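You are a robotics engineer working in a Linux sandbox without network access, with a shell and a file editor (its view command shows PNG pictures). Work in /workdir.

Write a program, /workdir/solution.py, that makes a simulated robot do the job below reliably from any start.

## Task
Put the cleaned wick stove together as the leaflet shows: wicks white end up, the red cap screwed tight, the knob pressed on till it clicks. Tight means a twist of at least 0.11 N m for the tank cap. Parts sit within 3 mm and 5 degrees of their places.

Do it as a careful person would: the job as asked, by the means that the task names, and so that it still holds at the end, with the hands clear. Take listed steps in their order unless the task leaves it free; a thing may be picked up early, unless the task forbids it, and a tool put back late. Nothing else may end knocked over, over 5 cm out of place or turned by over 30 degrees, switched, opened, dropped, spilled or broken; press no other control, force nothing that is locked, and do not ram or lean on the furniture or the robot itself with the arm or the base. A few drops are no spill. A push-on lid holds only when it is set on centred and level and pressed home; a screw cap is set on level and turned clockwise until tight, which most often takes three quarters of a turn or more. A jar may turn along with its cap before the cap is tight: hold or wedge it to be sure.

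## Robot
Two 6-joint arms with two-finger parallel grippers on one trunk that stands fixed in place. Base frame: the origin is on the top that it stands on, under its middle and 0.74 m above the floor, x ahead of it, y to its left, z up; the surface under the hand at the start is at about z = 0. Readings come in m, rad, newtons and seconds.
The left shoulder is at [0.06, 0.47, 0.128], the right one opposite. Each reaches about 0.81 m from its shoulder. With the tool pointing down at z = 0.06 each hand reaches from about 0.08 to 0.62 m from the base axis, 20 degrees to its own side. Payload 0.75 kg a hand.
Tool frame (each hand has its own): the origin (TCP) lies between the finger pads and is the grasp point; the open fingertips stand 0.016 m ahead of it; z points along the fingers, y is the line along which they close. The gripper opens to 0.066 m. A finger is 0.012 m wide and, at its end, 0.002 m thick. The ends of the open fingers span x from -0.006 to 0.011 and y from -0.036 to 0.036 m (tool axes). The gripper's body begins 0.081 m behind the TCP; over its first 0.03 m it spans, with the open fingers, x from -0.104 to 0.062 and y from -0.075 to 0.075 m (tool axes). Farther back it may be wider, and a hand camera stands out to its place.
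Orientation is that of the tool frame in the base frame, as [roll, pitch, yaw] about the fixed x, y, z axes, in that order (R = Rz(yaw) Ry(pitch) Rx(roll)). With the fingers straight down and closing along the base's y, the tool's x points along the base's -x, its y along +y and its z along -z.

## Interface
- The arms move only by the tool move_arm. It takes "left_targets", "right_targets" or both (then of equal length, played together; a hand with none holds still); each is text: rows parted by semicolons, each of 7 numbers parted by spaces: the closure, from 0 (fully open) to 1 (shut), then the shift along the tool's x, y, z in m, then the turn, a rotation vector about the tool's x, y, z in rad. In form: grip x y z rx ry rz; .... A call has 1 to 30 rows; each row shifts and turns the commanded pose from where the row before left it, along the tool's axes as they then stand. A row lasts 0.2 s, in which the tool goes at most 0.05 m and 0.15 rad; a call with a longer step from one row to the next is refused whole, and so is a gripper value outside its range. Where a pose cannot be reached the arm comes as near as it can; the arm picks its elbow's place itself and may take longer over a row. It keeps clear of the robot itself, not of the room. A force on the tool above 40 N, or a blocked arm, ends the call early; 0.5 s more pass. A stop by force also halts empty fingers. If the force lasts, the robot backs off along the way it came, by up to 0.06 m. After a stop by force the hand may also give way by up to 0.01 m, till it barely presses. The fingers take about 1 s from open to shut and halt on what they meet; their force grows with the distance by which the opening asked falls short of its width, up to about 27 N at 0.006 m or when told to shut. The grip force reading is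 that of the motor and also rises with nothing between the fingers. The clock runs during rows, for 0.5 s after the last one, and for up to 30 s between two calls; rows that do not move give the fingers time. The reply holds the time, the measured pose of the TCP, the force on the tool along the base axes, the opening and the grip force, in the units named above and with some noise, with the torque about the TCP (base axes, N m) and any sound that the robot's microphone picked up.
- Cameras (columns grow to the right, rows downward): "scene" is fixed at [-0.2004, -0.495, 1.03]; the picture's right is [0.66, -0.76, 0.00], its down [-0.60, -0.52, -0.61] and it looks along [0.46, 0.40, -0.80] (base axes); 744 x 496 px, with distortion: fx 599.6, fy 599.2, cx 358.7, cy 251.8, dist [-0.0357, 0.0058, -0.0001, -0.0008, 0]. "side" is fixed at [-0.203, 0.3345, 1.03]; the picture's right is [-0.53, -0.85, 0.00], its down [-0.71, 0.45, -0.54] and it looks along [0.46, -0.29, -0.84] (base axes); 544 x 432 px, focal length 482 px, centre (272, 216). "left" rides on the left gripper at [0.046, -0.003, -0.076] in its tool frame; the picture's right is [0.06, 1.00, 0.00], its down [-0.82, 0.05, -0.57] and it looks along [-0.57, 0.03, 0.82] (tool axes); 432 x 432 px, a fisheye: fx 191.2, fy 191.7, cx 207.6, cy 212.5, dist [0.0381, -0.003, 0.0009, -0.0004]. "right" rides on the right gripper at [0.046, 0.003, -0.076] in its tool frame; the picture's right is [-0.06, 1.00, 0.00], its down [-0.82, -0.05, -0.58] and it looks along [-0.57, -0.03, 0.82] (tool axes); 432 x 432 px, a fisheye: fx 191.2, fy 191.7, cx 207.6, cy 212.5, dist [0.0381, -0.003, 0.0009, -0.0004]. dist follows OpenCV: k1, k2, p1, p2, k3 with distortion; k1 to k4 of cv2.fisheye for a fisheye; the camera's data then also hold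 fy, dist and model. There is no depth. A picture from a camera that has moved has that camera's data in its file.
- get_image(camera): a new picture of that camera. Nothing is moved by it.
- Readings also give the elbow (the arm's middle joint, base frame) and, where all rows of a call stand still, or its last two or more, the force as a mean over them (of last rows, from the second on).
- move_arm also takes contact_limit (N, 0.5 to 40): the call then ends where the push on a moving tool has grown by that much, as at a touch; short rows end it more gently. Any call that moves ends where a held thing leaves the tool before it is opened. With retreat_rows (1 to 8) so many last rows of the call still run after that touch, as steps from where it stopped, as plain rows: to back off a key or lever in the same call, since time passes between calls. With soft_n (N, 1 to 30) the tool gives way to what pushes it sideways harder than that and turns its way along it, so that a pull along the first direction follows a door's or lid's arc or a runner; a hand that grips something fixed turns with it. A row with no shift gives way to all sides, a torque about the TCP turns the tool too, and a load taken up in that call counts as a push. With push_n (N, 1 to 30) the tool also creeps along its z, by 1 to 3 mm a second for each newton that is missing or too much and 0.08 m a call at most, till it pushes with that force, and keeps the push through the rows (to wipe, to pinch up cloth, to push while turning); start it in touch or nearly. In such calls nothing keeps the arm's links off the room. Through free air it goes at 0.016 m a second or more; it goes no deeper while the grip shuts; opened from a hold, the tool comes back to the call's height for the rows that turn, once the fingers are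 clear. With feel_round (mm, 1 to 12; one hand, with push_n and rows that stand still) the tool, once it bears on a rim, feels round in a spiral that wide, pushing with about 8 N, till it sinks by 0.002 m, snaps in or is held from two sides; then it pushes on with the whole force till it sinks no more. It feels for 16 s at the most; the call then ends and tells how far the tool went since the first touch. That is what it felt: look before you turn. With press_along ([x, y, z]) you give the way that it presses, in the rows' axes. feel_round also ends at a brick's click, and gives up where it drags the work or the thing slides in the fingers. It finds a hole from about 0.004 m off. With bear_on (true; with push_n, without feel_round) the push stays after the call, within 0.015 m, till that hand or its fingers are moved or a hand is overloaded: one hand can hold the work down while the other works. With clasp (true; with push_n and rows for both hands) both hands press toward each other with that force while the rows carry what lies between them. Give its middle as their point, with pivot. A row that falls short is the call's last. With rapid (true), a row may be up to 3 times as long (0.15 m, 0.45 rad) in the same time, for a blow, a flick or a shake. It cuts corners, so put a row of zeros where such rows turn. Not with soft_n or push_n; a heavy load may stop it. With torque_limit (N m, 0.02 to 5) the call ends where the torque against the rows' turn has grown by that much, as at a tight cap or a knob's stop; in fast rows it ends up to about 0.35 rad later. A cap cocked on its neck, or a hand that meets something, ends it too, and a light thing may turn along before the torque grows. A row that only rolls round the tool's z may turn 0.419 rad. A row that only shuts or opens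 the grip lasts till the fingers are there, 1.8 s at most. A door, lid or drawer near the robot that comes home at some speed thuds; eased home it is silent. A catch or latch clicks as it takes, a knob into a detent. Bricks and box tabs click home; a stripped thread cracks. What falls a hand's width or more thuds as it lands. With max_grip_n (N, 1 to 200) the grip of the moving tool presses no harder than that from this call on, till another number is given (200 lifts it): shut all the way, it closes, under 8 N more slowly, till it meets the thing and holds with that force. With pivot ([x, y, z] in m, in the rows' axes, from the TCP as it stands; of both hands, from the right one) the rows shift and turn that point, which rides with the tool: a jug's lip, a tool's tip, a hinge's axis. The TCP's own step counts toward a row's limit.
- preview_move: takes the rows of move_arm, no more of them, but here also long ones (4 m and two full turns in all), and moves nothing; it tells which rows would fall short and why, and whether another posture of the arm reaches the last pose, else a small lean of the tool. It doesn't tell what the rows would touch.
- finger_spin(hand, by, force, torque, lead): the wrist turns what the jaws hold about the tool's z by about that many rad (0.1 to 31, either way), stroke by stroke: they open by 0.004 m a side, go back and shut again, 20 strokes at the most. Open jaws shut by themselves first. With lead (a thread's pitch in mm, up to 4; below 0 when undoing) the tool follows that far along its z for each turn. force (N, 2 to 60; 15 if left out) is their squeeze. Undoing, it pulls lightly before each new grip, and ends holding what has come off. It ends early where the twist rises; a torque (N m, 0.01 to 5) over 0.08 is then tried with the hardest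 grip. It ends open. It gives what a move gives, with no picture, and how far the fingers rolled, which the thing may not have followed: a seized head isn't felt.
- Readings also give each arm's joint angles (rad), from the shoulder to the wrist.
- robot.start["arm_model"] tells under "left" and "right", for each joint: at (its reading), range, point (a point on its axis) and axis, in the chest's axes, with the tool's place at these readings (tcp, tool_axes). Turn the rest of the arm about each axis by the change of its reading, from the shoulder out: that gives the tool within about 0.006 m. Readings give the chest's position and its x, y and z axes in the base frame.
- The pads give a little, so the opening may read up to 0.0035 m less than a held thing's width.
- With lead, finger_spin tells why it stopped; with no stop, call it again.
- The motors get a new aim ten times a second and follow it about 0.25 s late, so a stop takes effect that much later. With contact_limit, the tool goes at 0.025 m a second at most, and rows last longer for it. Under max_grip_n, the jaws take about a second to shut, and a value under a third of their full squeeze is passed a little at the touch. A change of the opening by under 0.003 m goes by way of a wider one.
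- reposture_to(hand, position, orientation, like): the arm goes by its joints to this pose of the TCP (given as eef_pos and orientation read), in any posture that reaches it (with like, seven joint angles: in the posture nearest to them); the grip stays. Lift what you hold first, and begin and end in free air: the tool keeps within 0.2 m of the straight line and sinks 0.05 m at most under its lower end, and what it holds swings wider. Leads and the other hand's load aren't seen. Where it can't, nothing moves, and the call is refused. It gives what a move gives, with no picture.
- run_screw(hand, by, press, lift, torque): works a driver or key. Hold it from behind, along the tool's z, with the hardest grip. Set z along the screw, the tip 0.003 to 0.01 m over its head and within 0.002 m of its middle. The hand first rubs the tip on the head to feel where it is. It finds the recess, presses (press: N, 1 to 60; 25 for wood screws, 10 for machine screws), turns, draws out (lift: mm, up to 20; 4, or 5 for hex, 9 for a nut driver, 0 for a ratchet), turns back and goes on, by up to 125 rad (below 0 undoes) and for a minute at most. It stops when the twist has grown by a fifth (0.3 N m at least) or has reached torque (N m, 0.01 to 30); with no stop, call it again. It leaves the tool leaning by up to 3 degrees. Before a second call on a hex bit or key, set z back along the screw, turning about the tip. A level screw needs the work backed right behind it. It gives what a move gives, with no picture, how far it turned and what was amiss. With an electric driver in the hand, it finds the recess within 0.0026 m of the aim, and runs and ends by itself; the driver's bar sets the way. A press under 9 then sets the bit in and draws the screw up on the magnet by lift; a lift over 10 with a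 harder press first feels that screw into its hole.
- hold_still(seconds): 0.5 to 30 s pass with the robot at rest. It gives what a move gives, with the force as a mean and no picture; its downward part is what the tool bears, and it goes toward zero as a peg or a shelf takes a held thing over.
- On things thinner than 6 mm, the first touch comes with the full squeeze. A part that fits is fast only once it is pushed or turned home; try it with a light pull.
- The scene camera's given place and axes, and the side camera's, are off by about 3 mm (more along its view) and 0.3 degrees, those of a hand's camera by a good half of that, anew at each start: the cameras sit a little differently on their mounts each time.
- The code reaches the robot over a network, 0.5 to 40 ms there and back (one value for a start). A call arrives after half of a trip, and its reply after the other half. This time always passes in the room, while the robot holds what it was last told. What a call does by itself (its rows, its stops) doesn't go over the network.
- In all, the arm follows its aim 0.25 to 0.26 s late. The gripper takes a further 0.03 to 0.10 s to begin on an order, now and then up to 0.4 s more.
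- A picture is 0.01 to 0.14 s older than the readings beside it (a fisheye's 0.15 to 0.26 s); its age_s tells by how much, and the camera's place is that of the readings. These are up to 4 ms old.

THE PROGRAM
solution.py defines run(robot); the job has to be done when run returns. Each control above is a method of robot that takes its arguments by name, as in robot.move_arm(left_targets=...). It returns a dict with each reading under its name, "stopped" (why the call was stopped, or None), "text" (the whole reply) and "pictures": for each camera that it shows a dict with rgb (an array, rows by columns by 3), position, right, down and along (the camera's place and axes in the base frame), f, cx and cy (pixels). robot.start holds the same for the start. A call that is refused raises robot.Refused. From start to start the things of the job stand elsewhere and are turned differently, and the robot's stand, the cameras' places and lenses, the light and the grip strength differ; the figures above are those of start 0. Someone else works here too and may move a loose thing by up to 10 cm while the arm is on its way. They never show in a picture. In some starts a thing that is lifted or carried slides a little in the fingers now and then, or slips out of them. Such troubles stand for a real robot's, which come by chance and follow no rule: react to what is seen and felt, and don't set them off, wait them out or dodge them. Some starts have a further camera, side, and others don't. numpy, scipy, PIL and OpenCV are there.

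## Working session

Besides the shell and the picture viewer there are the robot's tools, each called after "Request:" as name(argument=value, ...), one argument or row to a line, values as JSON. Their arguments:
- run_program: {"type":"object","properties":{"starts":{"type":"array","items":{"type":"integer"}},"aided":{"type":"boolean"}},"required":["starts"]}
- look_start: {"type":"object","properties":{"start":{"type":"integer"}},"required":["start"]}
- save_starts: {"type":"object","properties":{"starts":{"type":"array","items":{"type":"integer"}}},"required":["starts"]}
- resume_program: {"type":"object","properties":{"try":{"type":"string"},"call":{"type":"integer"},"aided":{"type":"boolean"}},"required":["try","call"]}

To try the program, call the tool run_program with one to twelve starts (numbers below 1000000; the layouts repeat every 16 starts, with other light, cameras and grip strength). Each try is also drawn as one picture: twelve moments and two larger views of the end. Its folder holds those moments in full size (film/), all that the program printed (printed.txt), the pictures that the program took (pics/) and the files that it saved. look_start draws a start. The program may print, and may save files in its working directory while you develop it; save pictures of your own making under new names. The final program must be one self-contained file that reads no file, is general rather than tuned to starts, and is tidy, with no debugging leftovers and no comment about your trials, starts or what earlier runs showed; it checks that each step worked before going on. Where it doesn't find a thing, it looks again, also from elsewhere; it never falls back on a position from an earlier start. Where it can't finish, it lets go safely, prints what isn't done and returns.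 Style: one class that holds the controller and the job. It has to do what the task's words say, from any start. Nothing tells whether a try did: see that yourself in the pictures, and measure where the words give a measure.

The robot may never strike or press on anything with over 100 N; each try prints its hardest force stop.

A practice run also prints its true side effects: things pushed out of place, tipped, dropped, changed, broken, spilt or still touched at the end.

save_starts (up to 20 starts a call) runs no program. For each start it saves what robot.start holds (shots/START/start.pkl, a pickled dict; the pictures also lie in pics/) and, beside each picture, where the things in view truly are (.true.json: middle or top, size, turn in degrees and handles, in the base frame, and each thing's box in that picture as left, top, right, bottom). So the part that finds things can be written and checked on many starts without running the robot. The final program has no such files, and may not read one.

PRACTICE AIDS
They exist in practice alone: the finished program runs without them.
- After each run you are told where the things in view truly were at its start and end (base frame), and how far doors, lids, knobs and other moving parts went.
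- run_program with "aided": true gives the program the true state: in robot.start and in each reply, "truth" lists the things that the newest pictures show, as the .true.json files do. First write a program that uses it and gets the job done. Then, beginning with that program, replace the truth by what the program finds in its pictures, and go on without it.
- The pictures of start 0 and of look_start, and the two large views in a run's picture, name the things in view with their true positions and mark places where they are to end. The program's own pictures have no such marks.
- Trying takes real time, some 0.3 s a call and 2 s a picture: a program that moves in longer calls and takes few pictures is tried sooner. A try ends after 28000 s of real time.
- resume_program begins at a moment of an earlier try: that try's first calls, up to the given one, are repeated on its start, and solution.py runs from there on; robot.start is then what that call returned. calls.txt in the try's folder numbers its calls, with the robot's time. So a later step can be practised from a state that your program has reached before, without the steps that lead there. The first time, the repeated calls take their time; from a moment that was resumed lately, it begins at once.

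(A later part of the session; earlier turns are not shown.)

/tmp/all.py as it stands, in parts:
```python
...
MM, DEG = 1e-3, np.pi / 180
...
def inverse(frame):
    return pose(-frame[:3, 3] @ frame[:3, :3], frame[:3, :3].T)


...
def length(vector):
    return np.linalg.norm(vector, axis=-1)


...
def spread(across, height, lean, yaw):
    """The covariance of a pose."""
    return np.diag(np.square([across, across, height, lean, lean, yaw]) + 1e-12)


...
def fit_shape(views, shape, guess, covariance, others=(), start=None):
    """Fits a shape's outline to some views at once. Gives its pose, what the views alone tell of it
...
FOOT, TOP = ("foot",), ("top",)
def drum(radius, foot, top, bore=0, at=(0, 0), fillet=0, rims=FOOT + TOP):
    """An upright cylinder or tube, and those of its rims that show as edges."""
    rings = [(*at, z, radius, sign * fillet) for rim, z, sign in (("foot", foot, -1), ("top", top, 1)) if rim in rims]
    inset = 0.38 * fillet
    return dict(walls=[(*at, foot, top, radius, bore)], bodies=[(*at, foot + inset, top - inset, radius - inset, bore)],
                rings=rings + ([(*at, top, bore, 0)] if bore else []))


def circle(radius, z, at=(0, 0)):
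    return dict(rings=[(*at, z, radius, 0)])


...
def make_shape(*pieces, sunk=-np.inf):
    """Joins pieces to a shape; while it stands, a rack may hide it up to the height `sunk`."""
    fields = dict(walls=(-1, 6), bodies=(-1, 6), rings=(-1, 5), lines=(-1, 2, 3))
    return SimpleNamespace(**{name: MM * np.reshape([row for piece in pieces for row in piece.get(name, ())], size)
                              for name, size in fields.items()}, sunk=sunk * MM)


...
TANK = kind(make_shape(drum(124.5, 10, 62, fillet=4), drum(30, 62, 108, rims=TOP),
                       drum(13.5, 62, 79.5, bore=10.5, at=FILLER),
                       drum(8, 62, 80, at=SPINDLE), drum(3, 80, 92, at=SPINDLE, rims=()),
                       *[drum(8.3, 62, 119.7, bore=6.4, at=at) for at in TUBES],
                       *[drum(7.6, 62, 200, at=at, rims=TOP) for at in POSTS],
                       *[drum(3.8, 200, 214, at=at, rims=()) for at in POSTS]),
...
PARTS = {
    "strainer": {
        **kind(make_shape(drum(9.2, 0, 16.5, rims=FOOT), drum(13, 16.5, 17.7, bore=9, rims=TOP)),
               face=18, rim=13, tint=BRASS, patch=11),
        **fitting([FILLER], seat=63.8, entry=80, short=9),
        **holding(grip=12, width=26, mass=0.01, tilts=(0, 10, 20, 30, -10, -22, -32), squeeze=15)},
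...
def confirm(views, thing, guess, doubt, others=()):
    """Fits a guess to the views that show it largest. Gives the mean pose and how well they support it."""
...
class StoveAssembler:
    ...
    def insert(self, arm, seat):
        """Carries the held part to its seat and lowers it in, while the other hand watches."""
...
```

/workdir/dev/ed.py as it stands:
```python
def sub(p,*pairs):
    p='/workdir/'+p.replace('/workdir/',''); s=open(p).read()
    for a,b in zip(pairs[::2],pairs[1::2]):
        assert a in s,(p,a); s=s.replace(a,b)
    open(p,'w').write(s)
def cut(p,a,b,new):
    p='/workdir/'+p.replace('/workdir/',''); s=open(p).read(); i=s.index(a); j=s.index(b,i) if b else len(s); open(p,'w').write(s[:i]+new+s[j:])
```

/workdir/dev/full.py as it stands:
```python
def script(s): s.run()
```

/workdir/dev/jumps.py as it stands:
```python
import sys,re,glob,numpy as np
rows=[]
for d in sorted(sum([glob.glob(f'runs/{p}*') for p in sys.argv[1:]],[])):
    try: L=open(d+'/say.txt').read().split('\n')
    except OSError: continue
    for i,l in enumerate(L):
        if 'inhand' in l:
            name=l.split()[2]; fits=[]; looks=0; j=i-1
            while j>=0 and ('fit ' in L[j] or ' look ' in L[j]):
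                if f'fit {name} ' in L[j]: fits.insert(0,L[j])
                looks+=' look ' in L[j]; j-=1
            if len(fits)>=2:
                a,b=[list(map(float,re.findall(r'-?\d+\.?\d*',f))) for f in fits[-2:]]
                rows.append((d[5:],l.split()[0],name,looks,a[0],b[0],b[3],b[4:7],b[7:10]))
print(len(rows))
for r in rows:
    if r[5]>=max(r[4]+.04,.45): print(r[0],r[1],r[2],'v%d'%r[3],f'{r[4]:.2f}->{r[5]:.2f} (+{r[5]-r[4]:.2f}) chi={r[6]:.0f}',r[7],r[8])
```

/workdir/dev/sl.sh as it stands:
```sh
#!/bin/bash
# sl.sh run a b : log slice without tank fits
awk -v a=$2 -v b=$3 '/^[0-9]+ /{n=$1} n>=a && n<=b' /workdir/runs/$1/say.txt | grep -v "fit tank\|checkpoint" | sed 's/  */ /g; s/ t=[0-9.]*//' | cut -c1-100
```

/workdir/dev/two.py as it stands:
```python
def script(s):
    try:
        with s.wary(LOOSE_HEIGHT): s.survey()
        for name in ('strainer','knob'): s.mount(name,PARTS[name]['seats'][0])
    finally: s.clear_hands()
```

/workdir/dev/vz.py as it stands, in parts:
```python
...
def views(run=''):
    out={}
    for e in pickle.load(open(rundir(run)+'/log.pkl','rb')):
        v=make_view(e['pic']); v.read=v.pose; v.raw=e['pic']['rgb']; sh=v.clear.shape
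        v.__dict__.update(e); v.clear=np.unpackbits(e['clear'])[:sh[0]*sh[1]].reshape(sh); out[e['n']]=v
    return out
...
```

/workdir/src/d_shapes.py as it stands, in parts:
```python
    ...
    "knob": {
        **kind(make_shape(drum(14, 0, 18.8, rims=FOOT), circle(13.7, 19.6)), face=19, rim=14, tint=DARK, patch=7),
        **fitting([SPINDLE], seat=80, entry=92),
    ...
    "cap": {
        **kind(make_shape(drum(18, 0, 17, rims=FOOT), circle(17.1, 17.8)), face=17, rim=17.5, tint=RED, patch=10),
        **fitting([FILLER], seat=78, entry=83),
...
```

```bash
cd /workdir/dev && OMP_NUM_THREADS=1 python3 knobcal2.py knob "drum(14.1,0,19,rims=FOOT),circle(12.7,20.8)" "drum(14.1,0,19.5,rims=FOOT),circle(12.65,20.6)" "drum(14.2,0,19,rims=FOOT),circle(12.7,20.6)" "drum(14,0,19,rims=FOOT),circle(12.6,21)"; cat tfind.py
```

```text
drum(14.1,0,19,rims=FOOT),circle(12.7,20.8)
   sup [0.6  0.75 0.66 0.65 0.64 0.65] tilt [0.6 0.8 0.8 0.8 0.7 0.8] rms [1.7 1.4 0.9 0.9 1.  2.4] n>4: 6 z [ 0.2 80.3]
drum(14.1,0,19.5,rims=FOOT),circle(12.65,20.6)
   sup [0.6  0.74 0.66 0.65 0.65 0.65] tilt [0.5 0.7 0.7 0.7 0.6 0.7] rms [1.3 1.3 0.8 0.8 0.8 3.6] n>4: 6 z [ 0.6 81. ]
drum(14.2,0,19,rims=FOOT),circle(12.7,20.6)
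   sup [0.59 0.74 0.66 0.64 0.63 0.65] tilt [0.4 0.6 0.6 0.6 0.5 0.7] rms [1.7 1.3 0.7 0.8 0.8 2.3] n>4: 6 z [ 0.3 80.4]
drum(14,0,19,rims=FOOT),circle(12.6,21)
   sup [0.6  0.75 0.67 0.65 0.66 0.65] tilt [0.3 0.6 0.6 0.6 0.6 0.6] rms [1.6 1.3 0.7 0.7 0.7 2.3] n>4: 6 z [ 0.5 80.6]
from offline import *
for r in sys.argv[1:]:
    V=views(r); L=list(V.values()); T={}
    for v in L[:16]:
        for t in (v.truth['things'] if isinstance(v.truth,dict) else v.truth or []): T[t['name'],tuple(t['centre'])]=t
    s=world(0); s.things=s.things[:1]; C={}
    s.candidate=lambda n,F,v,su:C.setdefault(n,[]).append(f'{v*100:.0f}/{su*100:.0f}')
    W=[v for v in L if v.tag=='']; t0=time.time()
    for n in sorted(PARTS,key=lambda n:-PARTS[n]['size']): s.find_standing(W,n)
    print(r,len(W),f'{time.time()-t0:.0f}s',' | '.join(n+' '+' '.join(c) for n,c in C.items()),'MISSING',[n for n in PARTS if s.missing(n)])
```

```bash
cd /workdir/dev && cat > farsup.py <<'EOF'
from vz import *
S={'knob':["drum(14,0,20,rims=FOOT),circle(13.4,20.8)","drum(14.1,0,19,rims=FOOT),circle(12.7,20.8)"],'cap':["drum(18,0,17,rims=FOOT),circle(17.1,17.8)","drum(18,0,17,rims=FOOT),circle(16.4,18.4)"]}
R={k:[] for k in S}
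for d in sorted(glob.glob('/workdir/runs/02[48]_*')):
    V=list(views(d.split('/')[-1]).values()); W=[v for v in V if v.tag=='']
    for name in S:
        K=[v for v in V if v.tag==name]; T=dict([v for v in V if v.tag=='strainer'][0].things)[name]; row=[]
        own=[v for v in K if name in dict(v.things) and length(v.tool[:2,3]-dict(v.things)[name][:2,3])<.04]
        for e in S[name]:
            p=SimpleNamespace(**PARTS[name]); p.shape=make_shape(*eval(e))
            row.append(confirm(W,p,T,spread(3*MM,MM,0,0))[1])
            v=own[0]; row.append(fit_shape([v],p.shape,dict(v.things)[name],spread(2*MM,2*MM,.3*DEG,0)).support)
            v=K[-2]; G=dict(v.things)[name]; f=fit_shape(K[-2:],p.shape,G,spread(1*MM,1*MM,.5*DEG,0),[(TANK['shape'],dict(v.things)['tank'])]); row+=[f.support,(inverse(dict(v.things)['tank'])@f.pose)[2,3]/MM]
        R[name].append(row)
for k,r in R.items(): print(k,'mean',np.mean(r,0),'min',np.min(r,0),'max',np.max(r,0),sep='\n')
EOF
python3 farsup.py
```

```text
knob
mean
[ 0.81  0.6   0.59 79.43  0.81  0.56  0.58 80.03]
min
[ 0.76  0.08  0.53 78.92  0.76  0.08  0.51 79.62]
max
[ 0.86  0.67  0.63 80.31  0.87  0.7   0.65 80.56]
cap
mean
[ 0.77  0.68  0.67 70.32  0.76  0.68  0.6  70.82]
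min
[ 0.7   0.62  0.61 69.37  0.67  0.6   0.54 70.42]
max
[ 0.84  0.75  0.73 70.89  0.85  0.77  0.67 71.91]
```

```bash
cd /workdir && python3 - <<'EOF'
import sys; sys.path.insert(0,'dev')
from ed import sub
sub('src/d_shapes.py','drum(14, 0, 18.8, rims=FOOT), circle(13.7, 19.6)','drum(14.1, 0, 19, rims=FOOT), circle(12.7, 20.8)','circle(17.1, 17.8)','circle(16.7, 18.2)')
EOF
python3 dev/build.py dev/full.py
```

```text
(no output)
```

Request:
run_program(
  starts=[6011,7008,7009,7010,7012,7013,7015,7016,7018,7021],
  aided=true,
)

```text
start 6011: the program ran to its end; ended at 1091 s after 932 calls; force stops 0; side effects: none; picture: runs/034_start6011/film.png
truly, at the start (base frame, m): fuel strainer middle [0.041, 0.086, 0.009], turned 150.0 degrees; burner ring middle [0.268, -0.454, 0.024], turned -91.0 degrees; stove wick middle [0.263, 0.368, 0.038], turned -90.0 degrees; stove wick middle [0.263, 0.333, 0.038], turned -90.0 degrees; stove wick middle [0.263, 0.298, 0.038], turned -90.0 degrees; stove wick middle [0.263, 0.263, 0.038], turned -90.0 degrees; stove wick middle [0.263, 0.228, 0.038], turned -90.0 degrees; stove wick middle [0.263, 0.193, 0.038], turned -90.0 degrees; stove wick middle [0.263, 0.158, 0.038], turned -90.0 degrees; stove wick middle [0.263, 0.123, 0.038], turned -90.0 degrees; inner sleeve middle [0.043, -0.144, 0.035], turned 168.0 degrees; middle sleeve middle [0.454, -0.478, 0.047], turned -91.0 degrees; outer sleeve middle [0.445, -0.322, 0.054], turned -91.0 degrees; flame spreader middle [0.266, -0.294, 0.018], turned -72.0 degrees; pot stand middle [0.413, 0.245, 0.02], turned -90.0 degrees; tank cap middle [0.21, 0.245, 0.013], turned -90.0 degrees
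truly, at the end (base frame, m): fuel strainer middle [0.238, -0.113, 0.073], turned 136.0 degrees; burner ring middle [0.336, -0.075, 0.128], turned -45.0 degrees; stove wick middle [0.316, -0.032, 0.114], turned -179.0 degrees; stove wick middle [0.291, -0.057, 0.114], turned -135.0 degrees; stove wick middle [0.353, -0.03, 0.114], turned -87.0 degrees; stove wick middle [0.29, -0.094, 0.114], turned -75.0 degrees; stove wick middle [0.379, -0.057, 0.114], turned -75.0 degrees; stove wick middle [0.317, -0.12, 0.114], turned -74.0 degrees; stove wick middle [0.379, -0.094, 0.114], turned -59.0 degrees; stove wick middle [0.354, -0.12, 0.114], turned -58.0 degrees; inner sleeve middle [0.337, -0.074, 0.147], turned 138.0 degrees; middle sleeve middle [0.336, -0.075, 0.155], turned -30.0 degrees; outer sleeve middle [0.335, -0.075, 0.162], turned -44.0 degrees; flame spreader middle [0.337, -0.073, 0.188], turned -57.0 degrees; pot stand middle [0.33, -0.084, 0.216], turned 150.0 degrees; tank cap middle [0.238, -0.113, 0.08], turned -163.0 degrees
The stove is put together.

start 7008: the program ran to its end; ended at 1158 s after 953 calls; force stops 0; side effects: none; picture: runs/034_start7008/film.png
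truly, at the start (base frame, m): fuel strainer middle [0.12, -0.015, 0.009], turned 96.0 degrees; burner ring middle [0.271, -0.459, 0.024], turned -90.0 degrees; stove wick middle [0.258, 0.378, 0.038], turned -94.0 degrees; stove wick middle [0.255, 0.343, 0.038], turned -94.0 degrees; stove wick middle [0.253, 0.309, 0.038], turned -94.0 degrees; stove wick middle [0.251, 0.274, 0.038], turned -94.0 degrees; stove wick middle [0.249, 0.239, 0.038], turned -94.0 degrees; stove wick middle [0.246, 0.204, 0.038], turned -94.0 degrees; stove wick middle [0.244, 0.169, 0.038], turned -94.0 degrees; stove wick middle [0.242, 0.134, 0.038], turned -94.0 degrees; inner sleeve middle [0.319, -0.295, 0.039], turned -90.0 degrees; middle sleeve middle [0.458, -0.481, 0.047], turned -90.0 degrees; outer sleeve middle [0.447, -0.325, 0.054], turned -90.0 degrees; flame spreader middle [0.083, -0.135, 0.014], turned -34.0 degrees; pot stand middle [0.399, 0.246, 0.02], turned -94.0 degrees; tank cap middle [0.197, 0.26, 0.013], turned -94.0 degrees
truly, at the end (base frame, m): fuel strainer middle [0.237, -0.114, 0.073], turned 31.0 degrees; burner ring middle [0.336, -0.075, 0.128], turned -44.0 degrees; stove wick middle [0.352, -0.031, 0.114], turned -95.0 degrees; stove wick middle [0.291, -0.095, 0.114], turned -76.0 degrees; stove wick middle [0.379, -0.057, 0.114], turned -78.0 degrees; stove wick middle [0.317, -0.121, 0.114], turned -76.0 degrees; stove wick middle [0.379, -0.093, 0.114], turned -66.0 degrees; stove wick middle [0.353, -0.119, 0.114], turned -84.0 degrees; inner sleeve middle [0.336, -0.075, 0.147], turned -60.0 degrees; middle sleeve middle [0.335, -0.075, 0.155], turned -58.0 degrees; outer sleeve middle [0.335, -0.076, 0.162], turned -44.0 degrees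; flame spreader middle [0.336, -0.075, 0.188], turned -64.0 degrees; pot stand middle [0.329, -0.084, 0.216], turned 151.0 degrees; tank cap middle [0.238, -0.114, 0.08], turned 163.0 degrees; wick knob middle [0.237, -0.04, 0.091], turned -167.0 degrees; burner tray middle [0.355, -0.395, 0.007], turned -90.0 degrees
The stove is put together.

start 7009: the program ran to its end; ended at 1176 s after 961 calls; force stops 0; side effects: none; picture: runs/034_start7009/film.png
truly, at the start (base frame, m): fuel strainer middle [0.222, 0.455, 0.009], turned 112.0 degrees; burner ring middle [0.236, -0.471, 0.024], turned -88.0 degrees; stove wick middle [0.263, 0.367, 0.038], turned -90.0 degrees; stove wick middle [0.263, 0.332, 0.038], turned -90.0 degrees; stove wick middle [0.263, 0.297, 0.038], turned -90.0 degrees; stove wick middle [0.263, 0.262, 0.038], turned -90.0 degrees; stove wick middle [0.263, 0.227, 0.038], turned -90.0 degrees; stove wick middle [0.263, 0.192, 0.038], turned -90.0 degrees; stove wick middle [0.263, 0.157, 0.038], turned -90.0 degrees; stove wick middle [0.263, 0.122, 0.038], turned -90.0 degrees; inner sleeve middle [0.134, -0.161, 0.035], turned 99.0 degrees; middle sleeve middle [0.424, -0.488, 0.047], turned -88.0 degrees; outer sleeve middle [0.408, -0.332, 0.054], turned -88.0 degrees; flame spreader middle [0.188, -0.308, 0.018], turned -88.0 degrees; pot stand middle [0.413, 0.245, 0.02], turned -90.0 degrees; tank cap middle [0.222, 0.247, 0.013], turned -18.0 degrees
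truly, at the end (base frame, m): fuel strainer middle [0.238, -0.115, 0.073], turned -85.0 degrees; burner ring middle [0.336, -0.076, 0.128], turned -44.0 degrees; stove wick middle [0.316, -0.032, 0.114], turned -178.0 degrees; stove wick middle [0.29, -0.059, 0.114], turned -91.0 degrees; stove wick middle [0.29, -0.095, 0.114], turned -74.0 degrees; stove wick middle [0.379, -0.058, 0.114], turned -74.0 degrees; stove wick middle [0.317, -0.121, 0.114], turned -62.0 degrees; stove wick middle [0.379, -0.094, 0.114], turned -60.0 degrees; stove wick middle [0.353, -0.121, 0.114], turned -60.0 degrees; inner sleeve middle [0.335, -0.076, 0.147], turned 85.0 degrees; middle sleeve middle [0.336, -0.076, 0.155], turned -26.0 degrees; outer sleeve middle [0.335, -0.077, 0.162], turned -40.0 degrees; flame spreader middle [0.335, -0.077, 0.188], turned -72.0 degrees; pot stand middle [0.329, -0.084, 0.216], turned 151.0 degrees; tank cap middle [0.238, -0.115, 0.08], turned -87.0 degrees; wick knob middle [0.237, -0.04, 0.091], turned -179.0 degrees
The stove is put together.

start 7010: the program ran to its end; ended at 1212 s after 1010 calls; force stops 0; side effects: none; picture: runs/034_start7010/film.png
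truly, at the start (base frame, m): fuel strainer middle [0.226, 0.37, 0.013], turned -164.0 degrees; burner ring middle [0.239, -0.475, 0.024], turned -87.0 degrees; stove wick middle [0.263, 0.367, 0.038], turned -90.0 degrees; stove wick middle [0.263, 0.332, 0.038], turned -90.0 degrees; stove wick middle [0.263, 0.297, 0.038], turned -90.0 degrees; stove wick middle [0.263, 0.262, 0.038], turned -90.0 degrees; stove wick middle [0.263, 0.227, 0.038], turned -90.0 degrees; stove wick middle [0.263, 0.192, 0.038], turned -90.0 degrees; stove wick middle [0.263, 0.157, 0.038], turned -90.0 degrees; stove wick middle [0.263, 0.122, 0.038], turned -90.0 degrees; inner sleeve middle [0.278, -0.309, 0.039], turned -87.0 degrees; middle sleeve middle [0.427, -0.487, 0.047], turned -87.0 degrees; outer sleeve middle [0.408, -0.332, 0.054], turned -87.0 degrees; flame spreader middle [0.12, -0.149, 0.014], turned 70.0 degrees; pot stand middle [0.413, 0.245, 0.02], turned -90.0 degrees; tank cap middle [0.21, 0.245, 0.013], turned -90.0 degrees
truly, at the end (base frame, m): fuel strainer middle [0.238, -0.115, 0.073], turned 76.0 degrees; burner ring middle [0.335, -0.076, 0.128], turned -44.0 degrees; stove wick middle [0.29, -0.058, 0.114], turned -90.0 degrees; stove wick middle [0.352, -0.032, 0.114], turned -90.0 degrees; stove wick middle [0.291, -0.096, 0.114], turned -90.0 degrees; stove wick middle [0.379, -0.058, 0.114], turned -74.0 degrees; stove wick middle [0.317, -0.121, 0.114], turned -73.0 degrees; stove wick middle [0.379, -0.094, 0.114], turned -42.0 degrees; stove wick middle [0.354, -0.12, 0.114], turned -59.0 degrees; inner sleeve middle [0.335, -0.075, 0.147], turned -56.0 degrees; middle sleeve middle [0.335, -0.076, 0.155], turned -70.0 degrees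; outer sleeve middle [0.335, -0.077, 0.162], turned -58.0 degrees; flame spreader middle [0.336, -0.075, 0.188], turned 55.0 degrees; pot stand middle [0.344, -0.077, 0.216], turned -89.0 degrees; tank cap middle [0.238, -0.115, 0.08], turned -150.0 degrees; wick knob middle [0.237, -0.041, 0.091], turned -179.0 degrees
Trying again: the outer slipped out of the fingers.
The stove is put together.

start 7012: the program ran to its end; ended at 1090 s after 946 calls; force stops 0; side effects: none; picture: runs/034_start7012/film.png
truly, at the start (base frame, m): fuel strainer middle [0.305, 0.418, 0.009], turned -130.0 degrees; burner ring middle [0.251, -0.485, 0.024], turned -94.0 degrees; stove wick middle [0.263, 0.367, 0.038], turned -90.0 degrees; stove wick middle [0.263, 0.332, 0.038], turned -90.0 degrees; stove wick middle [0.263, 0.297, 0.038], turned -90.0 degrees; stove wick middle [0.263, 0.262, 0.038], turned -90.0 degrees; stove wick middle [0.263, 0.227, 0.038], turned -90.0 degrees; stove wick middle [0.263, 0.192, 0.038], turned -90.0 degrees; stove wick middle [0.263, 0.157, 0.038], turned -90.0 degrees; stove wick middle [0.263, 0.122, 0.038], turned -90.0 degrees; inner sleeve middle [0.122, -0.088, 0.035], turned -165.0 degrees; middle sleeve middle [0.436, -0.521, 0.047], turned -94.0 degrees; outer sleeve middle [0.436, -0.364, 0.054], turned -94.0 degrees; flame spreader middle [0.219, -0.319, 0.018], turned -94.0 degrees; pot stand middle [0.413, 0.245, 0.02], turned -90.0 degrees; tank cap middle [0.21, 0.245, 0.013], turned -90.0 degrees
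truly, at the end (base frame, m): burner ring middle [0.336, -0.075, 0.128], turned -45.0 degrees; stove wick middle [0.29, -0.058, 0.114], turned -90.0 degrees; stove wick middle [0.353, -0.031, 0.114], turned -91.0 degrees; stove wick middle [0.29, -0.095, 0.114], turned -91.0 degrees; stove wick middle [0.379, -0.057, 0.114], turned -75.0 degrees; stove wick middle [0.316, -0.12, 0.114], turned -61.0 degrees; stove wick middle [0.379, -0.094, 0.114], turned -60.0 degrees; stove wick middle [0.353, -0.121, 0.114], turned -60.0 degrees; inner sleeve middle [0.336, -0.074, 0.147], turned -180.0 degrees; middle sleeve middle [0.336, -0.075, 0.155], turned -64.0 degrees; outer sleeve middle [0.336, -0.075, 0.162], turned -50.0 degrees; flame spreader middle [0.336, -0.074, 0.188], turned -80.0 degrees; pot stand middle [0.344, -0.075, 0.216], turned -90.0 degrees; tank cap middle [0.238, -0.114, 0.08], turned -165.0 degrees; wick knob middle [0.237, -0.039, 0.091], turned -179.0 degrees; burner tray middle [0.339, -0.428, 0.007], turned -94.0 degrees
The stove is put together.

start 7013: the program ran to its end; ended at 1102 s after 930 calls; force stops 0; side effects: none; picture: runs/034_start7013/film.png
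truly, at the start (base frame, m): fuel strainer middle [0.31, 0.454, 0.009], turned -127.0 degrees; burner ring middle [0.271, -0.459, 0.024], turned -90.0 degrees; stove wick middle [0.263, 0.367, 0.038], turned -90.0 degrees; stove wick middle [0.263, 0.332, 0.038], turned -90.0 degrees; stove wick middle [0.263, 0.297, 0.038], turned -90.0 degrees; stove wick middle [0.263, 0.262, 0.038], turned -90.0 degrees; stove wick middle [0.263, 0.227, 0.038], turned -90.0 degrees; stove wick middle [0.263, 0.192, 0.038], turned -90.0 degrees; stove wick middle [0.263, 0.157, 0.038], turned -90.0 degrees; stove wick middle [0.263, 0.122, 0.038], turned -90.0 degrees; inner sleeve middle [0.135, -0.03, 0.035], turned 135.0 degrees; middle sleeve middle [0.458, -0.481, 0.047], turned -90.0 degrees; outer sleeve middle [0.447, -0.325, 0.054], turned -90.0 degrees; flame spreader middle [0.128, -0.208, 0.014], turned 163.0 degrees; pot stand middle [0.413, 0.245, 0.02], turned -90.0 degrees; tank cap middle [0.21, 0.245, 0.013], turned -90.0 degrees
truly, at the end (base frame, m): fuel strainer middle [0.239, -0.115, 0.073], turned 141.0 degrees; burner ring middle [0.335, -0.076, 0.128], turned -44.0 degrees; stove wick middle [0.315, -0.033, 0.114], turned 179.0 degrees; stove wick middle [0.29, -0.059, 0.114], turned -92.0 degrees; stove wick middle [0.352, -0.032, 0.114], turned -90.0 degrees; stove wick middle [0.29, -0.096, 0.114], turned -94.0 degrees; stove wick middle [0.379, -0.057, 0.114], turned -75.0 degrees; stove wick middle [0.317, -0.122, 0.114], turned -75.0 degrees; stove wick middle [0.379, -0.094, 0.114], turned -59.0 degrees; stove wick middle [0.354, -0.12, 0.114], turned -59.0 degrees; inner sleeve middle [0.336, -0.076, 0.147], turned 122.0 degrees; middle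 sleeve middle [0.336, -0.075, 0.155], turned -56.0 degrees; outer sleeve middle [0.335, -0.076, 0.162], turned -44.0 degrees; flame spreader middle [0.336, -0.075, 0.188], turned 149.0 degrees; pot stand middle [0.344, -0.076, 0.216], turned -89.0 degrees; tank cap middle [0.238, -0.116, 0.08], turned -163.0 degrees
The stove is put together.

start 7015: the program ran to its end; ended at 1064 s after 925 calls; force stops 0; side effects: none; picture: runs/034_start7015/film.png
truly, at the start (base frame, m): fuel strainer middle [0.36, 0.111, 0.013], turned 178.0 degrees; burner ring middle [0.247, -0.466, 0.024], turned 7.0 degrees; stove wick middle [0.244, 0.364, 0.038], turned -87.0 degrees; stove wick middle [0.246, 0.329, 0.038], turned -87.0 degrees; stove wick middle [0.248, 0.294, 0.038], turned -87.0 degrees; stove wick middle [0.25, 0.259, 0.038], turned -87.0 degrees; stove wick middle [0.252, 0.224, 0.038], turned -87.0 degrees; stove wick middle [0.253, 0.19, 0.038], turned -87.0 degrees; stove wick middle [0.255, 0.155, 0.038], turned -87.0 degrees; stove wick middle [0.257, 0.12, 0.038], turned -87.0 degrees; inner sleeve middle [0.106, -0.196, 0.035], turned 86.0 degrees; middle sleeve middle [0.439, -0.502, 0.047], turned -89.0 degrees; outer sleeve middle [0.426, -0.346, 0.054], turned -89.0 degrees; flame spreader middle [0.11, -0.085, 0.014], turned 7.0 degrees; pot stand middle [0.4, 0.25, 0.02], turned -87.0 degrees; tank cap middle [0.198, 0.239, 0.013], turned -87.0 degrees
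truly, at the end (base frame, m): fuel strainer middle [0.239, -0.115, 0.073], turned 178.0 degrees; burner ring middle [0.336, -0.076, 0.128], turned 46.0 degrees; stove wick middle [0.352, -0.032, 0.114], turned -86.0 degrees; stove wick middle [0.291, -0.095, 0.114], turned -74.0 degrees; stove wick middle [0.379, -0.057, 0.114], turned -73.0 degrees; stove wick middle [0.317, -0.121, 0.114], turned -73.0 degrees; stove wick middle [0.38, -0.094, 0.114], turned -72.0 degrees; stove wick middle [0.354, -0.12, 0.114], turned -55.0 degrees; inner sleeve middle [0.336, -0.076, 0.147], turned 72.0 degrees; middle sleeve middle [0.336, -0.075, 0.155], turned -59.0 degrees; outer sleeve middle [0.335, -0.076, 0.162], turned -44.0 degrees; flame spreader middle [0.336, -0.075, 0.188], turned -8.0 degrees; pot stand middle [0.344, -0.075, 0.216], turned -89.0 degrees; tank cap middle [0.238, -0.115, 0.08], turned -161.0 degrees; wick knob middle [0.237, -0.04, 0.091], turned -161.0 degrees; burner tray middle [0.335, -0.417, 0.007], turned -89.0 degrees
The stove is put together.

start 7016: the program ran to its end; ended at 1169 s after 962 calls; force stops 0; side effects: none; picture: runs/034_start7016/film.png
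truly, at the start (base frame, m): fuel strainer middle [0.28, 0.467, 0.009], turned -74.0 degrees; burner ring middle [0.229, -0.433, 0.024], turned 84.0 degrees; stove wick middle [0.263, 0.367, 0.038], turned -90.0 degrees; stove wick middle [0.263, 0.332, 0.038], turned -90.0 degrees; stove wick middle [0.263, 0.297, 0.038], turned -90.0 degrees; stove wick middle [0.263, 0.262, 0.038], turned -90.0 degrees; stove wick middle [0.263, 0.227, 0.038], turned -90.0 degrees; stove wick middle [0.263, 0.192, 0.038], turned -90.0 degrees; stove wick middle [0.263, 0.157, 0.038], turned -90.0 degrees; stove wick middle [0.263, 0.122, 0.038], turned -90.0 degrees; inner sleeve middle [0.291, -0.296, 0.039], turned -95.0 degrees; middle sleeve middle [0.414, -0.493, 0.047], turned -95.0 degrees; outer sleeve middle [0.417, -0.337, 0.054], turned -95.0 degrees; flame spreader middle [0.2, -0.289, 0.018], turned -95.0 degrees; pot stand middle [0.413, 0.245, 0.02], turned -90.0 degrees; tank cap middle [0.21, 0.245, 0.013], turned -90.0 degrees
truly, at the end (base frame, m): burner ring middle [0.336, -0.076, 0.128], turned 136.0 degrees; stove wick middle [0.315, -0.033, 0.114], turned -179.0 degrees; stove wick middle [0.29, -0.059, 0.114], turned -89.0 degrees; stove wick middle [0.352, -0.032, 0.114], turned -89.0 degrees; stove wick middle [0.291, -0.096, 0.114], turned -74.0 degrees; stove wick middle [0.378, -0.058, 0.114], turned -74.0 degrees; stove wick middle [0.317, -0.121, 0.114], turned -74.0 degrees; stove wick middle [0.38, -0.094, 0.114], turned -73.0 degrees; stove wick middle [0.354, -0.121, 0.114], turned -87.0 degrees; inner sleeve middle [0.335, -0.076, 0.147], turned -64.0 degrees; middle sleeve middle [0.335, -0.077, 0.155], turned -64.0 degrees; outer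 sleeve middle [0.335, -0.077, 0.162], turned -50.0 degrees; flame spreader middle [0.336, -0.076, 0.188], turned -79.0 degrees; pot stand middle [0.329, -0.085, 0.216], turned 151.0 degrees; tank cap middle [0.238, -0.116, 0.08], turned -179.0 degrees; wick knob middle [0.237, -0.041, 0.091], turned -179.0 degrees
Trying again: the left hand does not get to its place.
The stove is put together.

start 7018: the program ran to its end; ended at 1116 s after 931 calls; force stops 0; side effects: none; picture: runs/034_start7018/film.png
truly, at the start (base frame, m): fuel strainer middle [0.065, 0.259, 0.009], turned 109.0 degrees; burner ring middle [0.236, -0.465, 0.024], turned -97.0 degrees; stove wick middle [0.263, 0.367, 0.038], turned -90.0 degrees; stove wick middle [0.263, 0.332, 0.038], turned -90.0 degrees; stove wick middle [0.263, 0.297, 0.038], turned -90.0 degrees; stove wick middle [0.263, 0.262, 0.038], turned -90.0 degrees; stove wick middle [0.263, 0.227, 0.038], turned -90.0 degrees; stove wick middle [0.263, 0.192, 0.038], turned -90.0 degrees; stove wick middle [0.263, 0.157, 0.038], turned -90.0 degrees; stove wick middle [0.263, 0.122, 0.038], turned -90.0 degrees; inner sleeve middle [0.258, -0.293, 0.039], turned -78.0 degrees; middle sleeve middle [0.419, -0.51, 0.047], turned -97.0 degrees; outer sleeve middle [0.427, -0.354, 0.054], turned -97.0 degrees; flame spreader middle [0.109, -0.166, 0.014], turned -25.0 degrees; pot stand middle [0.413, 0.245, 0.02], turned -90.0 degrees; tank cap middle [0.225, 0.243, 0.013], turned -84.0 degrees
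truly, at the end (base frame, m): fuel strainer middle [0.238, -0.116, 0.073], turned 76.0 degrees; burner ring middle [0.336, -0.076, 0.128], turned -44.0 degrees; stove wick middle [0.315, -0.033, 0.114], turned -178.0 degrees; stove wick middle [0.29, -0.059, 0.114], turned -62.0 degrees; stove wick middle [0.352, -0.032, 0.114], turned -89.0 degrees; stove wick middle [0.291, -0.096, 0.114], turned -74.0 degrees; stove wick middle [0.379, -0.057, 0.114], turned -89.0 degrees; stove wick middle [0.317, -0.122, 0.114], turned -74.0 degrees; stove wick middle [0.379, -0.095, 0.114], turned -59.0 degrees; stove wick middle [0.354, -0.121, 0.114], turned -58.0 degrees; inner sleeve middle [0.335, -0.076, 0.147], turned -61.0 degrees; middle sleeve middle [0.335, -0.076, 0.155], turned -66.0 degrees; outer sleeve middle [0.336, -0.075, 0.162], turned -51.0 degrees; flame spreader middle [0.334, -0.076, 0.188], turned -38.0 degrees; pot stand middle [0.33, -0.085, 0.216], turned 151.0 degrees; tank cap middle [0.238, -0.116, 0.08], turned -157.0 degrees
The stove is put together.

start 7021: the program ran to its end; ended at 1087 s after 929 calls; force stops 0; side effects: none; picture: runs/034_start7021/film.png
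truly, at the start (base frame, m): fuel strainer middle [0.133, 0.321, 0.009], turned -49.0 degrees; burner ring middle [0.24, -0.48, 0.024], turned -85.0 degrees; stove wick middle [0.263, 0.367, 0.038], turned -90.0 degrees; stove wick middle [0.263, 0.332, 0.038], turned -90.0 degrees; stove wick middle [0.263, 0.297, 0.038], turned -90.0 degrees; stove wick middle [0.263, 0.262, 0.038], turned -90.0 degrees; stove wick middle [0.263, 0.227, 0.038], turned -90.0 degrees; stove wick middle [0.263, 0.192, 0.038], turned -90.0 degrees; stove wick middle [0.263, 0.157, 0.038], turned -90.0 degrees; stove wick middle [0.263, 0.122, 0.038], turned -90.0 degrees; inner sleeve middle [0.124, -0.118, 0.035], turned 86.0 degrees; middle sleeve middle [0.429, -0.487, 0.047], turned -85.0 degrees; outer sleeve middle [0.405, -0.332, 0.054], turned -85.0 degrees; flame spreader middle [0.25, -0.326, 0.018], turned 143.0 degrees; pot stand middle [0.413, 0.245, 0.02], turned -90.0 degrees; tank cap middle [0.21, 0.245, 0.013], turned -90.0 degrees
truly, at the end (base frame, m): fuel strainer middle [0.238, -0.115, 0.073], turned -179.0 degrees; burner ring middle [0.336, -0.076, 0.128], turned -44.0 degrees; stove wick middle [0.352, -0.032, 0.114], turned -89.0 degrees; stove wick middle [0.291, -0.096, 0.114], turned -89.0 degrees; stove wick middle [0.379, -0.057, 0.114], turned -72.0 degrees; stove wick middle [0.318, -0.121, 0.114], turned -90.0 degrees; stove wick middle [0.38, -0.094, 0.114], turned -59.0 degrees; stove wick middle [0.354, -0.121, 0.114], turned -44.0 degrees; inner sleeve middle [0.335, -0.076, 0.147], turned 70.0 degrees; middle sleeve middle [0.335, -0.077, 0.155], turned -69.0 degrees; outer sleeve middle [0.336, -0.076, 0.162], turned -39.0 degrees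; flame spreader middle [0.335, -0.076, 0.188], turned 174.0 degrees; pot stand middle [0.344, -0.076, 0.216], turned -89.0 degrees; tank cap middle [0.238, -0.116, 0.08], turned -165.0 degrees; wick knob middle [0.237, -0.041, 0.091], turned -164.0 degrees; burner tray middle [0.319, -0.409, 0.007], turned -85.0 degrees
The stove is put together.
```

```bash
cd /workdir; python3 dev/ev.py 034 700; python3 dev/jumps.py 034 | grep "knob\|cap"
```

```text
034_start6011 st kn ca [302 slid ring -0,-0,10,0,-1,5] [319 slid ring -0,-0,7,0,-0,5] ri wi wi wi wi wi wi [642 MISHAP the left hand does not get to its place] [642 NOTE again] wi wi in sp mi ou st
034_start7008 st kn ca ri wi wi wi [533 slid wick -1,-1,-1,-0,6,0] wi wi wi wi wi in sp mi ou st
034_start7009 st kn ca ri wi wi [484 NOTE again] [487 slid wick 2,0,-2,0,6,0] wi wi wi wi wi wi in [795 slid spreader 0,-0,0,-0,6,0] sp mi ou st
034_start7010 st kn ca ri wi wi wi wi wi wi [669 slid wick -1,1,-2,1,6,-1] wi wi in sp mi [871  stopped in row 1 (right hand): the held thing left the tool] [877 MISHAP the outer slipped out of the fingers] [882 NOTE doubt] [905 UNSEATED outer [-0.0 0.0 -0.0] [0.0 -0.0 0.0]] ou st
034_start7012 st kn ca ri wi wi wi wi wi wi wi wi in sp mi ou st
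034_start7013 st kn ca ri wi wi wi wi wi wi wi wi in sp mi ou st
034_start7015 st kn ca ri wi wi wi wi wi wi wi wi in sp mi ou st
034_start7016 st kn ca [303 slid ring -0,-0,1,0,-8,-1] ri [355 MISHAP the left hand does not get to its place] wi wi wi wi wi wi wi wi in sp mi ou st
034_start7018 st kn ca ri wi wi wi wi wi wi wi wi in sp mi [873 slid outer -1,-1,4,1,2,2] ou st
034_start7021 st kn ca ri wi wi wi wi [557 slid wick -1,-0,-5,-0,-0,0] wi wi wi wi in sp mi ou st
034_start6011 171 cap v1 0.70->0.75 (+0.05) chi=0 [-0.3, 0.7, 0.0] [1.1, 0.4, 0.0]
034_start7008 170 cap v2 0.67->0.72 (+0.05) chi=0 [0.5, -0.6, 0.2] [-1.8, -2.8, 0.1]
034_start7008 176 cap v1 0.70->0.76 (+0.06) chi=1 [-0.4, 0.8, 0.2] [1.3, 1.2, 0.1]
034_start7010 161 cap v1 0.71->0.75 (+0.04) chi=2 [-0.8, -0.9, 0.6] [1.5, 0.2, -0.2]
034_start7012 177 cap v1 0.67->0.76 (+0.09) chi=0 [-0.1, 0.8, -0.1] [1.1, 0.2, -0.0]
034_start7013 192 cap v1 0.73->0.81 (+0.08) chi=1 [-0.5, 0.8, 0.2] [0.9, 0.3, 0.0]
034_start7015 127 knob v2 0.62->0.67 (+0.05) chi=0 [0.6, -0.2, -0.4] [-0.5, 0.0, 0.1]
034_start7015 175 cap v1 0.72->0.76 (+0.04) chi=0 [-0.3, 0.6, 0.2] [1.0, 0.6, 0.0]
034_start7016 155 cap v1 0.60->0.66 (+0.06) chi=3 [-0.2, -1.7, 1.3] [0.2, 0.9, 0.4]
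034_start7018 187 cap v1 0.60->0.64 (+0.04) chi=1 [-0.1, 0.9, 0.3] [1.2, 0.8, 0.1]
034_start7021 198 cap v1 0.66->0.79 (+0.13) chi=1 [-0.2, -0.4, 0.5] [0.8, 0.4, 0.1]
```

```bash
cd /workdir && bash dev/sl.sh 034_start6011 622 662 | grep -v "fit fingers"; echo; bash dev/sl.sh 034_start7016 326 372 | grep -v "fit fingers"
```

```text
622 travel right [158.6 -148.8 221.0] 3 poses 0.0s worst 0.00
625 look right wick
627 look left wick
 fit wick s=0.75 n=64 sh=1 chi=1 [-0.6 -0.1 -0.3] [0.1 0.2 0.0]
 fit wick s=0.76 n=64 sh=1 chi=0 [-0.7 -0.2 -0.3] [0.1 0.3 0.0]
627 inhand wick w=10.0 s=0.75 [0.3 0.0 -0.8] [0.3 0.3 -0.3]
627 at wick [-3.0 -1.8 64.1] [-0.1 0.4 -0.5] F [0.7 -2.4 1.1]
629 settle 1 . [-0.2 0.7 -3.8] [-0.7 -0.2 -1.0]
631 look left wick
633 look right wick
 fit wick s=0.72 n=37 sh=1 chi=1 [-0.2 0.7 0.6] [-0.4 -0.5 -0.0]
 fit wick s=0.74 n=37 sh=1 chi=0 [-0.1 1.0 0.5] [-0.0 -0.6 -0.0]
633 inhand wick w=10.0 s=0.72 [0.6 0.0 -1.6] [0.2 0.5 -0.2]
642 MISHAP the left hand does not get to its place
642 at wick [1.6 0.2 46.8] [-0.3 -0.5 -0.1] F [-0.2 0.3 -2.1]
642 NOTE again
645 look left wick
 fit wick s=0.77 n=62 sh=1 chi=0 [0.6 -0.2 -0.5] [-0.2 -0.4 -0.0]
 fit wick s=0.77 n=62 sh=1 chi=0 [0.6 -0.2 -0.5] [-0.1 -0.4 -0.0]
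645 inhand wick w=10.0 s=0.77 [0.6 0.0 -1.6] [-0.1 0.3 -0.1]
645 at wick [0.9 3.0 50.6] [0.2 -0.7 -0.2] F [-2.0 5.6 -1.7]
650 settle 4 . [0.6 1.3 -1.1] [0.4 0.0 0.1]
652 look left wick
654 look right wick
 fit wick s=0.69 n=36 sh=1 chi=0 [0.1 -0.1 -0.3] [-0.2 -0.1 -0.0]
 fit wick s=0.69 n=37 sh=1 chi=0 [0.1 -0.0 -0.3] [-0.1 -0.1 0.0]
654 inhand wick w=10.0 s=0.69 [0.6 0.0 -1.2] [-0.1 0.2 -0.0]
655 settle 1 . [-1.3 -0.0 -7.1] [-0.2 -0.1 -0.8]
659 at wick [0.1 -0.7 30.1] [0.0 0.3 -0.1] F [3.5 -7.4 0.8]
660 at wick [0.9 0.0 1.8] [0.0 -0.3 -0.0] F [3.4 -6.1 1.6]
662 look left wick
 fit wick s=0.73 n=33 sh=1 chi=0 [0.1 -0.1 -0.3] [-0.0 -0.2 0.0]
 fit wick s=0.73 n=32 sh=1 chi=3 [-2.1 2.7 -1.9] [4.8 3.2 -0.0]
662 inhand wick w=10.0 s=0.73 [0.7 0.0 -1.2] [-0.1 0.2 -0.0]
662 at wick [0.9 0.2 1.5] [-0.1 -0.3 -0.1] F [2.1 -6.2 1.0]

328 look left wick
 fit wick s=0.73 n=62 sh=1 chi=0 [-1.6 -2.2 -0.2] [0.4 0.3 0.0]
 fit wick s=0.73 n=62 sh=1 chi=0 [-1.6 -2.3 -0.3] [0.3 0.3 0.0]
330 settle 1 . [0.4 -2.0 1.1] [0.4 -0.3 1.1]
333 look left wick
 fit wick s=0.79 n=62 sh=1 chi=0 [-0.1 -0.0 0.5] [-0.1 0.5 0.0]
 fit wick s=0.79 n=61 sh=1 chi=0 [-0.1 -0.9 0.3] [-0.4 0.5 0.0]
334 settle 1 . [0.5 -1.1 1.7] [-0.4 0.2 -0.7]
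338 look left wick
 fit wick s=0.80 n=77 sh=1 chi=1 [0.3 1.0 1.5] [-1.3 -0.2 -0.0]
 fit wick s=0.80 n=77 sh=1 chi=0 [0.3 1.1 1.7] [-1.5 -0.2 -0.1]
338 inhand wick w=9.9 s=0.80 [2.5 -0.3 0.7] [0.0 -0.5 0.2]
340 look right wick
340 travel left [354.2 -116.2 218.5] 20 poses 0.1s worst 0.03
343 look right wick
345 look left wick
 fit wick s=0.72 n=78 sh=1 chi=0 [-0.8 1.3 1.4] [0.0 0.1 -0.0]
 fit wick s=0.72 n=78 sh=1 chi=0 [-0.9 1.4 1.5] [-0.1 0.0 -0.0]
345 inhand wick w=9.9 s=0.72 [2.6 -0.3 0.3] [0.0 -0.2 0.2]
345 at wick [-0.1 0.1 67.0] [0.1 0.1 -0.2] F [-3.4 7.8 -2.3]
355 MISHAP the left hand does not get to its place
355 travel left [263.6 128.1 130.1] 21 poses 0.1s worst 0.01
358 look left wick
 fit wick s=0.78 n=78 sh=1 chi=1 [-0.3 0.7 1.1] [-0.8 0.1 0.0]
 fit wick s=0.78 n=78 sh=1 chi=0 [-0.3 0.8 1.3] [-1.0 0.1 0.1]
358 inhand wick w=9.9 s=0.78 [2.9 -0.4 0.0] [0.2 -0.6 0.0]
358 at wick [-0.5 3.2 52.5] [-0.4 0.3 0.1] F [0.5 -0.7 0.8]
363 settle 4 . [-1.3 -1.3 -1.5] [0.0 -0.1 0.1]
365 look left wick
 fit wick s=0.76 n=78 sh=1 chi=2 [0.2 0.7 1.1] [-0.5 0.1 -0.0]
 fit wick s=0.76 n=78 sh=1 chi=0 [0.5 0.6 1.1] [-0.7 -0.2 -0.1]
365 inhand wick w=9.9 s=0.76 [2.9 -0.3 -0.3] [0.1 -0.9 0.2]
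368 settle 3 . [0.0 -0.4 -5.4] [0.4 0.4 -0.5]
372 at wick [0.4 -0.6 16.8] [0.0 -0.0 -0.1] F [4.1 -4.6 -0.2]
```

```bash
cd /workdir && bash dev/sl.sh 034_start7010 858 925 | grep -v "fit fingers" | cut -c1-90; sed -n '346,358p' runs/034_start7016/calls.txt | cut -c1-170
```

```text
860 look right outer
 fit outer s=0.68 n=257 sh=1 chi=1 [-0.6 0.8 0.7] [0.1 0.1 0.0]
 fit outer s=0.69 n=257 sh=1 chi=1 [-0.6 0.8 0.7] [0.1 0.1 0.0]
862 settle 1 . [-0.7 1.9 -1.3] [-0.2 0.4 0.8]
865 look right outer
 fit outer s=0.67 n=205 sh=1 chi=1 [-0.2 0.2 -0.0] [-0.0 0.1 0.0]
 fit outer s=0.67 n=205 sh=1 chi=0 [-0.3 0.2 -0.0] [-0.0 0.1 -0.0]
866 settle 1 . [-1.3 0.0 -1.0] [-0.6 -0.5 -0.2]
870 look right outer
 fit outer s=0.22 n=184 sh=1 chi=1 [-1.4 -0.6 -0.6] [-0.1 1.9 -0.8]
 fit outer s=0.23 n=192 sh=1 chi=5 [4.3 -13.4 -6.1] [-9.3 -2.6 -0.6]
870 inhand outer w=0.0 s=0.22 [0.1 -0.6 0.2] [-0.0 -0.1 -0.3]
870 travel left [198.5 32.4 244.2] 2 poses 0.0s worst 0.00
871 >> move_arm stopped in row 1 (right hand): the held thing left the tool; the commanded
872 travel left [198.5 32.4 244.2] 2 poses 0.0s worst 0.00
875 look left outer
875 travel right [380.2 -139.3 321.2] 20 poses 0.5s worst 0.20
877 MISHAP the outer slipped out of the fingers
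880 look right outer
882 look left outer
 fit outer s=0.28 n=110 sh=1 chi=9 [1.9 -1.9 2.2] [-0.3 0.0 -0.0]
 fit outer s=0.25 n=87 sh=1 chi=5 [2.4 -0.9 -8.9] [0.3 -1.1 0.0]
882 at outer [0.0 0.0 0.0] [0.0 -0.0 0.0] F [5.0 5.5 4.2]
884 look left outer
884 travel left [311.0 370.4 270.0] 16 poses 0.0s worst 0.00
885 travel right [326.8 -92.4 361.8] 6 poses 0.1s worst 0.01
888 look right outer
888 travel left [257.6 81.2 244.2] 13 poses 0.0s worst 0.00
891 look right outer
893 look left outer
 fit outer s=0.26 n=104 sh=1 chi=14 [-2.3 -1.2 -2.0] [0.4 0.1 -0.0]
 fit outer s=0.34 n=117 sh=1 chi=13 [-3.7 2.2 -13.2] [2.6 1.1 -0.2]
893 at outer [-2.2 -0.1 -0.8] [0.3 0.4 -0.0] F [3.0 2.5 2.1]
893 travel left [198.4 32.4 244.2] 12 poses 0.1s worst 0.00
896 look left outer
896 travel left [311.0 370.4 270.0] 16 poses 0.0s worst 0.00
897 travel right [339.4 -95.9 361.8] 7 poses 0.0s worst 0.00
900 look right outer
900 travel left [208.4 44.3 244.2] 15 poses 0.0s worst 0.00
903 look right outer
905 look left outer
 fit outer s=0.23 n=109 sh=1 chi=6 [0.3 1.9 0.2] [-0.2 -0.0 -0.0]
 fit outer s=0.27 n=116 sh=1 chi=12 [3.1 1.4 -12.3] [2.3 -0.2 0.2]
905 at outer [-0.0 0.0 -0.0] [0.0 0.0 0.0] F [0.1 -0.4 -0.2]
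882 NOTE doubt
905 UNSEATED outer [-0.0 0.0 -0.0] [0.0 -0.0 0.0]
905 travel left [311.0 370.4 270.0] 15 poses 0.1s worst 0.00
906 travel right [351.9 -56.6 247.1] 7 poses 0.1s worst 0.00
909 look right outer
909 travel right [328.5 -53.9 247.1] 9 poses 0.0s worst 0.00
912 look right outer
912 travel right [362.3 -77.7 247.1] 18 poses 0.1s worst 0.00
915 look right outer
915 found outer [413.2 -339.4 2.1 0.0] TRUE [409.0 -338.0 54.0] 0
915 ===== outer right tilt 0 cost 0.26 [413.2 -339.4 2.1]
915 travel left [198.3 32.6 244.2] 16 poses 0.0s worst 0.00
916 travel right [349.4 -298.0 141.7] 19 poses 0.1s worst 0.00
919 look right outer
 fit outer s=0.67 n=304 sh=1 chi=3 [-1.3 -0.1 1.5] [-0.1 -0.2 0.0]
 fit outer s=0.67 n=304 sh=1 chi=3 [-1.3 -0.1 1.5] [-0.2 -0.2 0.0]
921 settle 1 . [1.4 1.4 3.9] [-0.6 -0.4 -0.0]
924 look right outer
 fit outer s=0.68 n=218 sh=1 chi=2 [-0.0 0.1 0.7] [-0.1 -0.1 0.0]
 fit outer s=0.68 n=218 sh=1 chi=2 [-0.0 0.1 0.7] [-0.1 -0.1 -0.0]
925 settle 1 . [-0.7 -0.5 1.5] [-0.6 -0.5 -0.3]
346 529.0 s move_arm
347 529.8 s reposture_to
348 530.5 s reposture_to
349 531.3 s reposture_to
350 532.0 s reposture_to
351 532.8 s reposture_to
352 533.5 s reposture_to
353 534.3 s reposture_to
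354 535.0 s reposture_to
355 535.8 s reposture_to
356 540.6 s move_arm
357 541.6 s hold_still
358 541.6 s get_image
```

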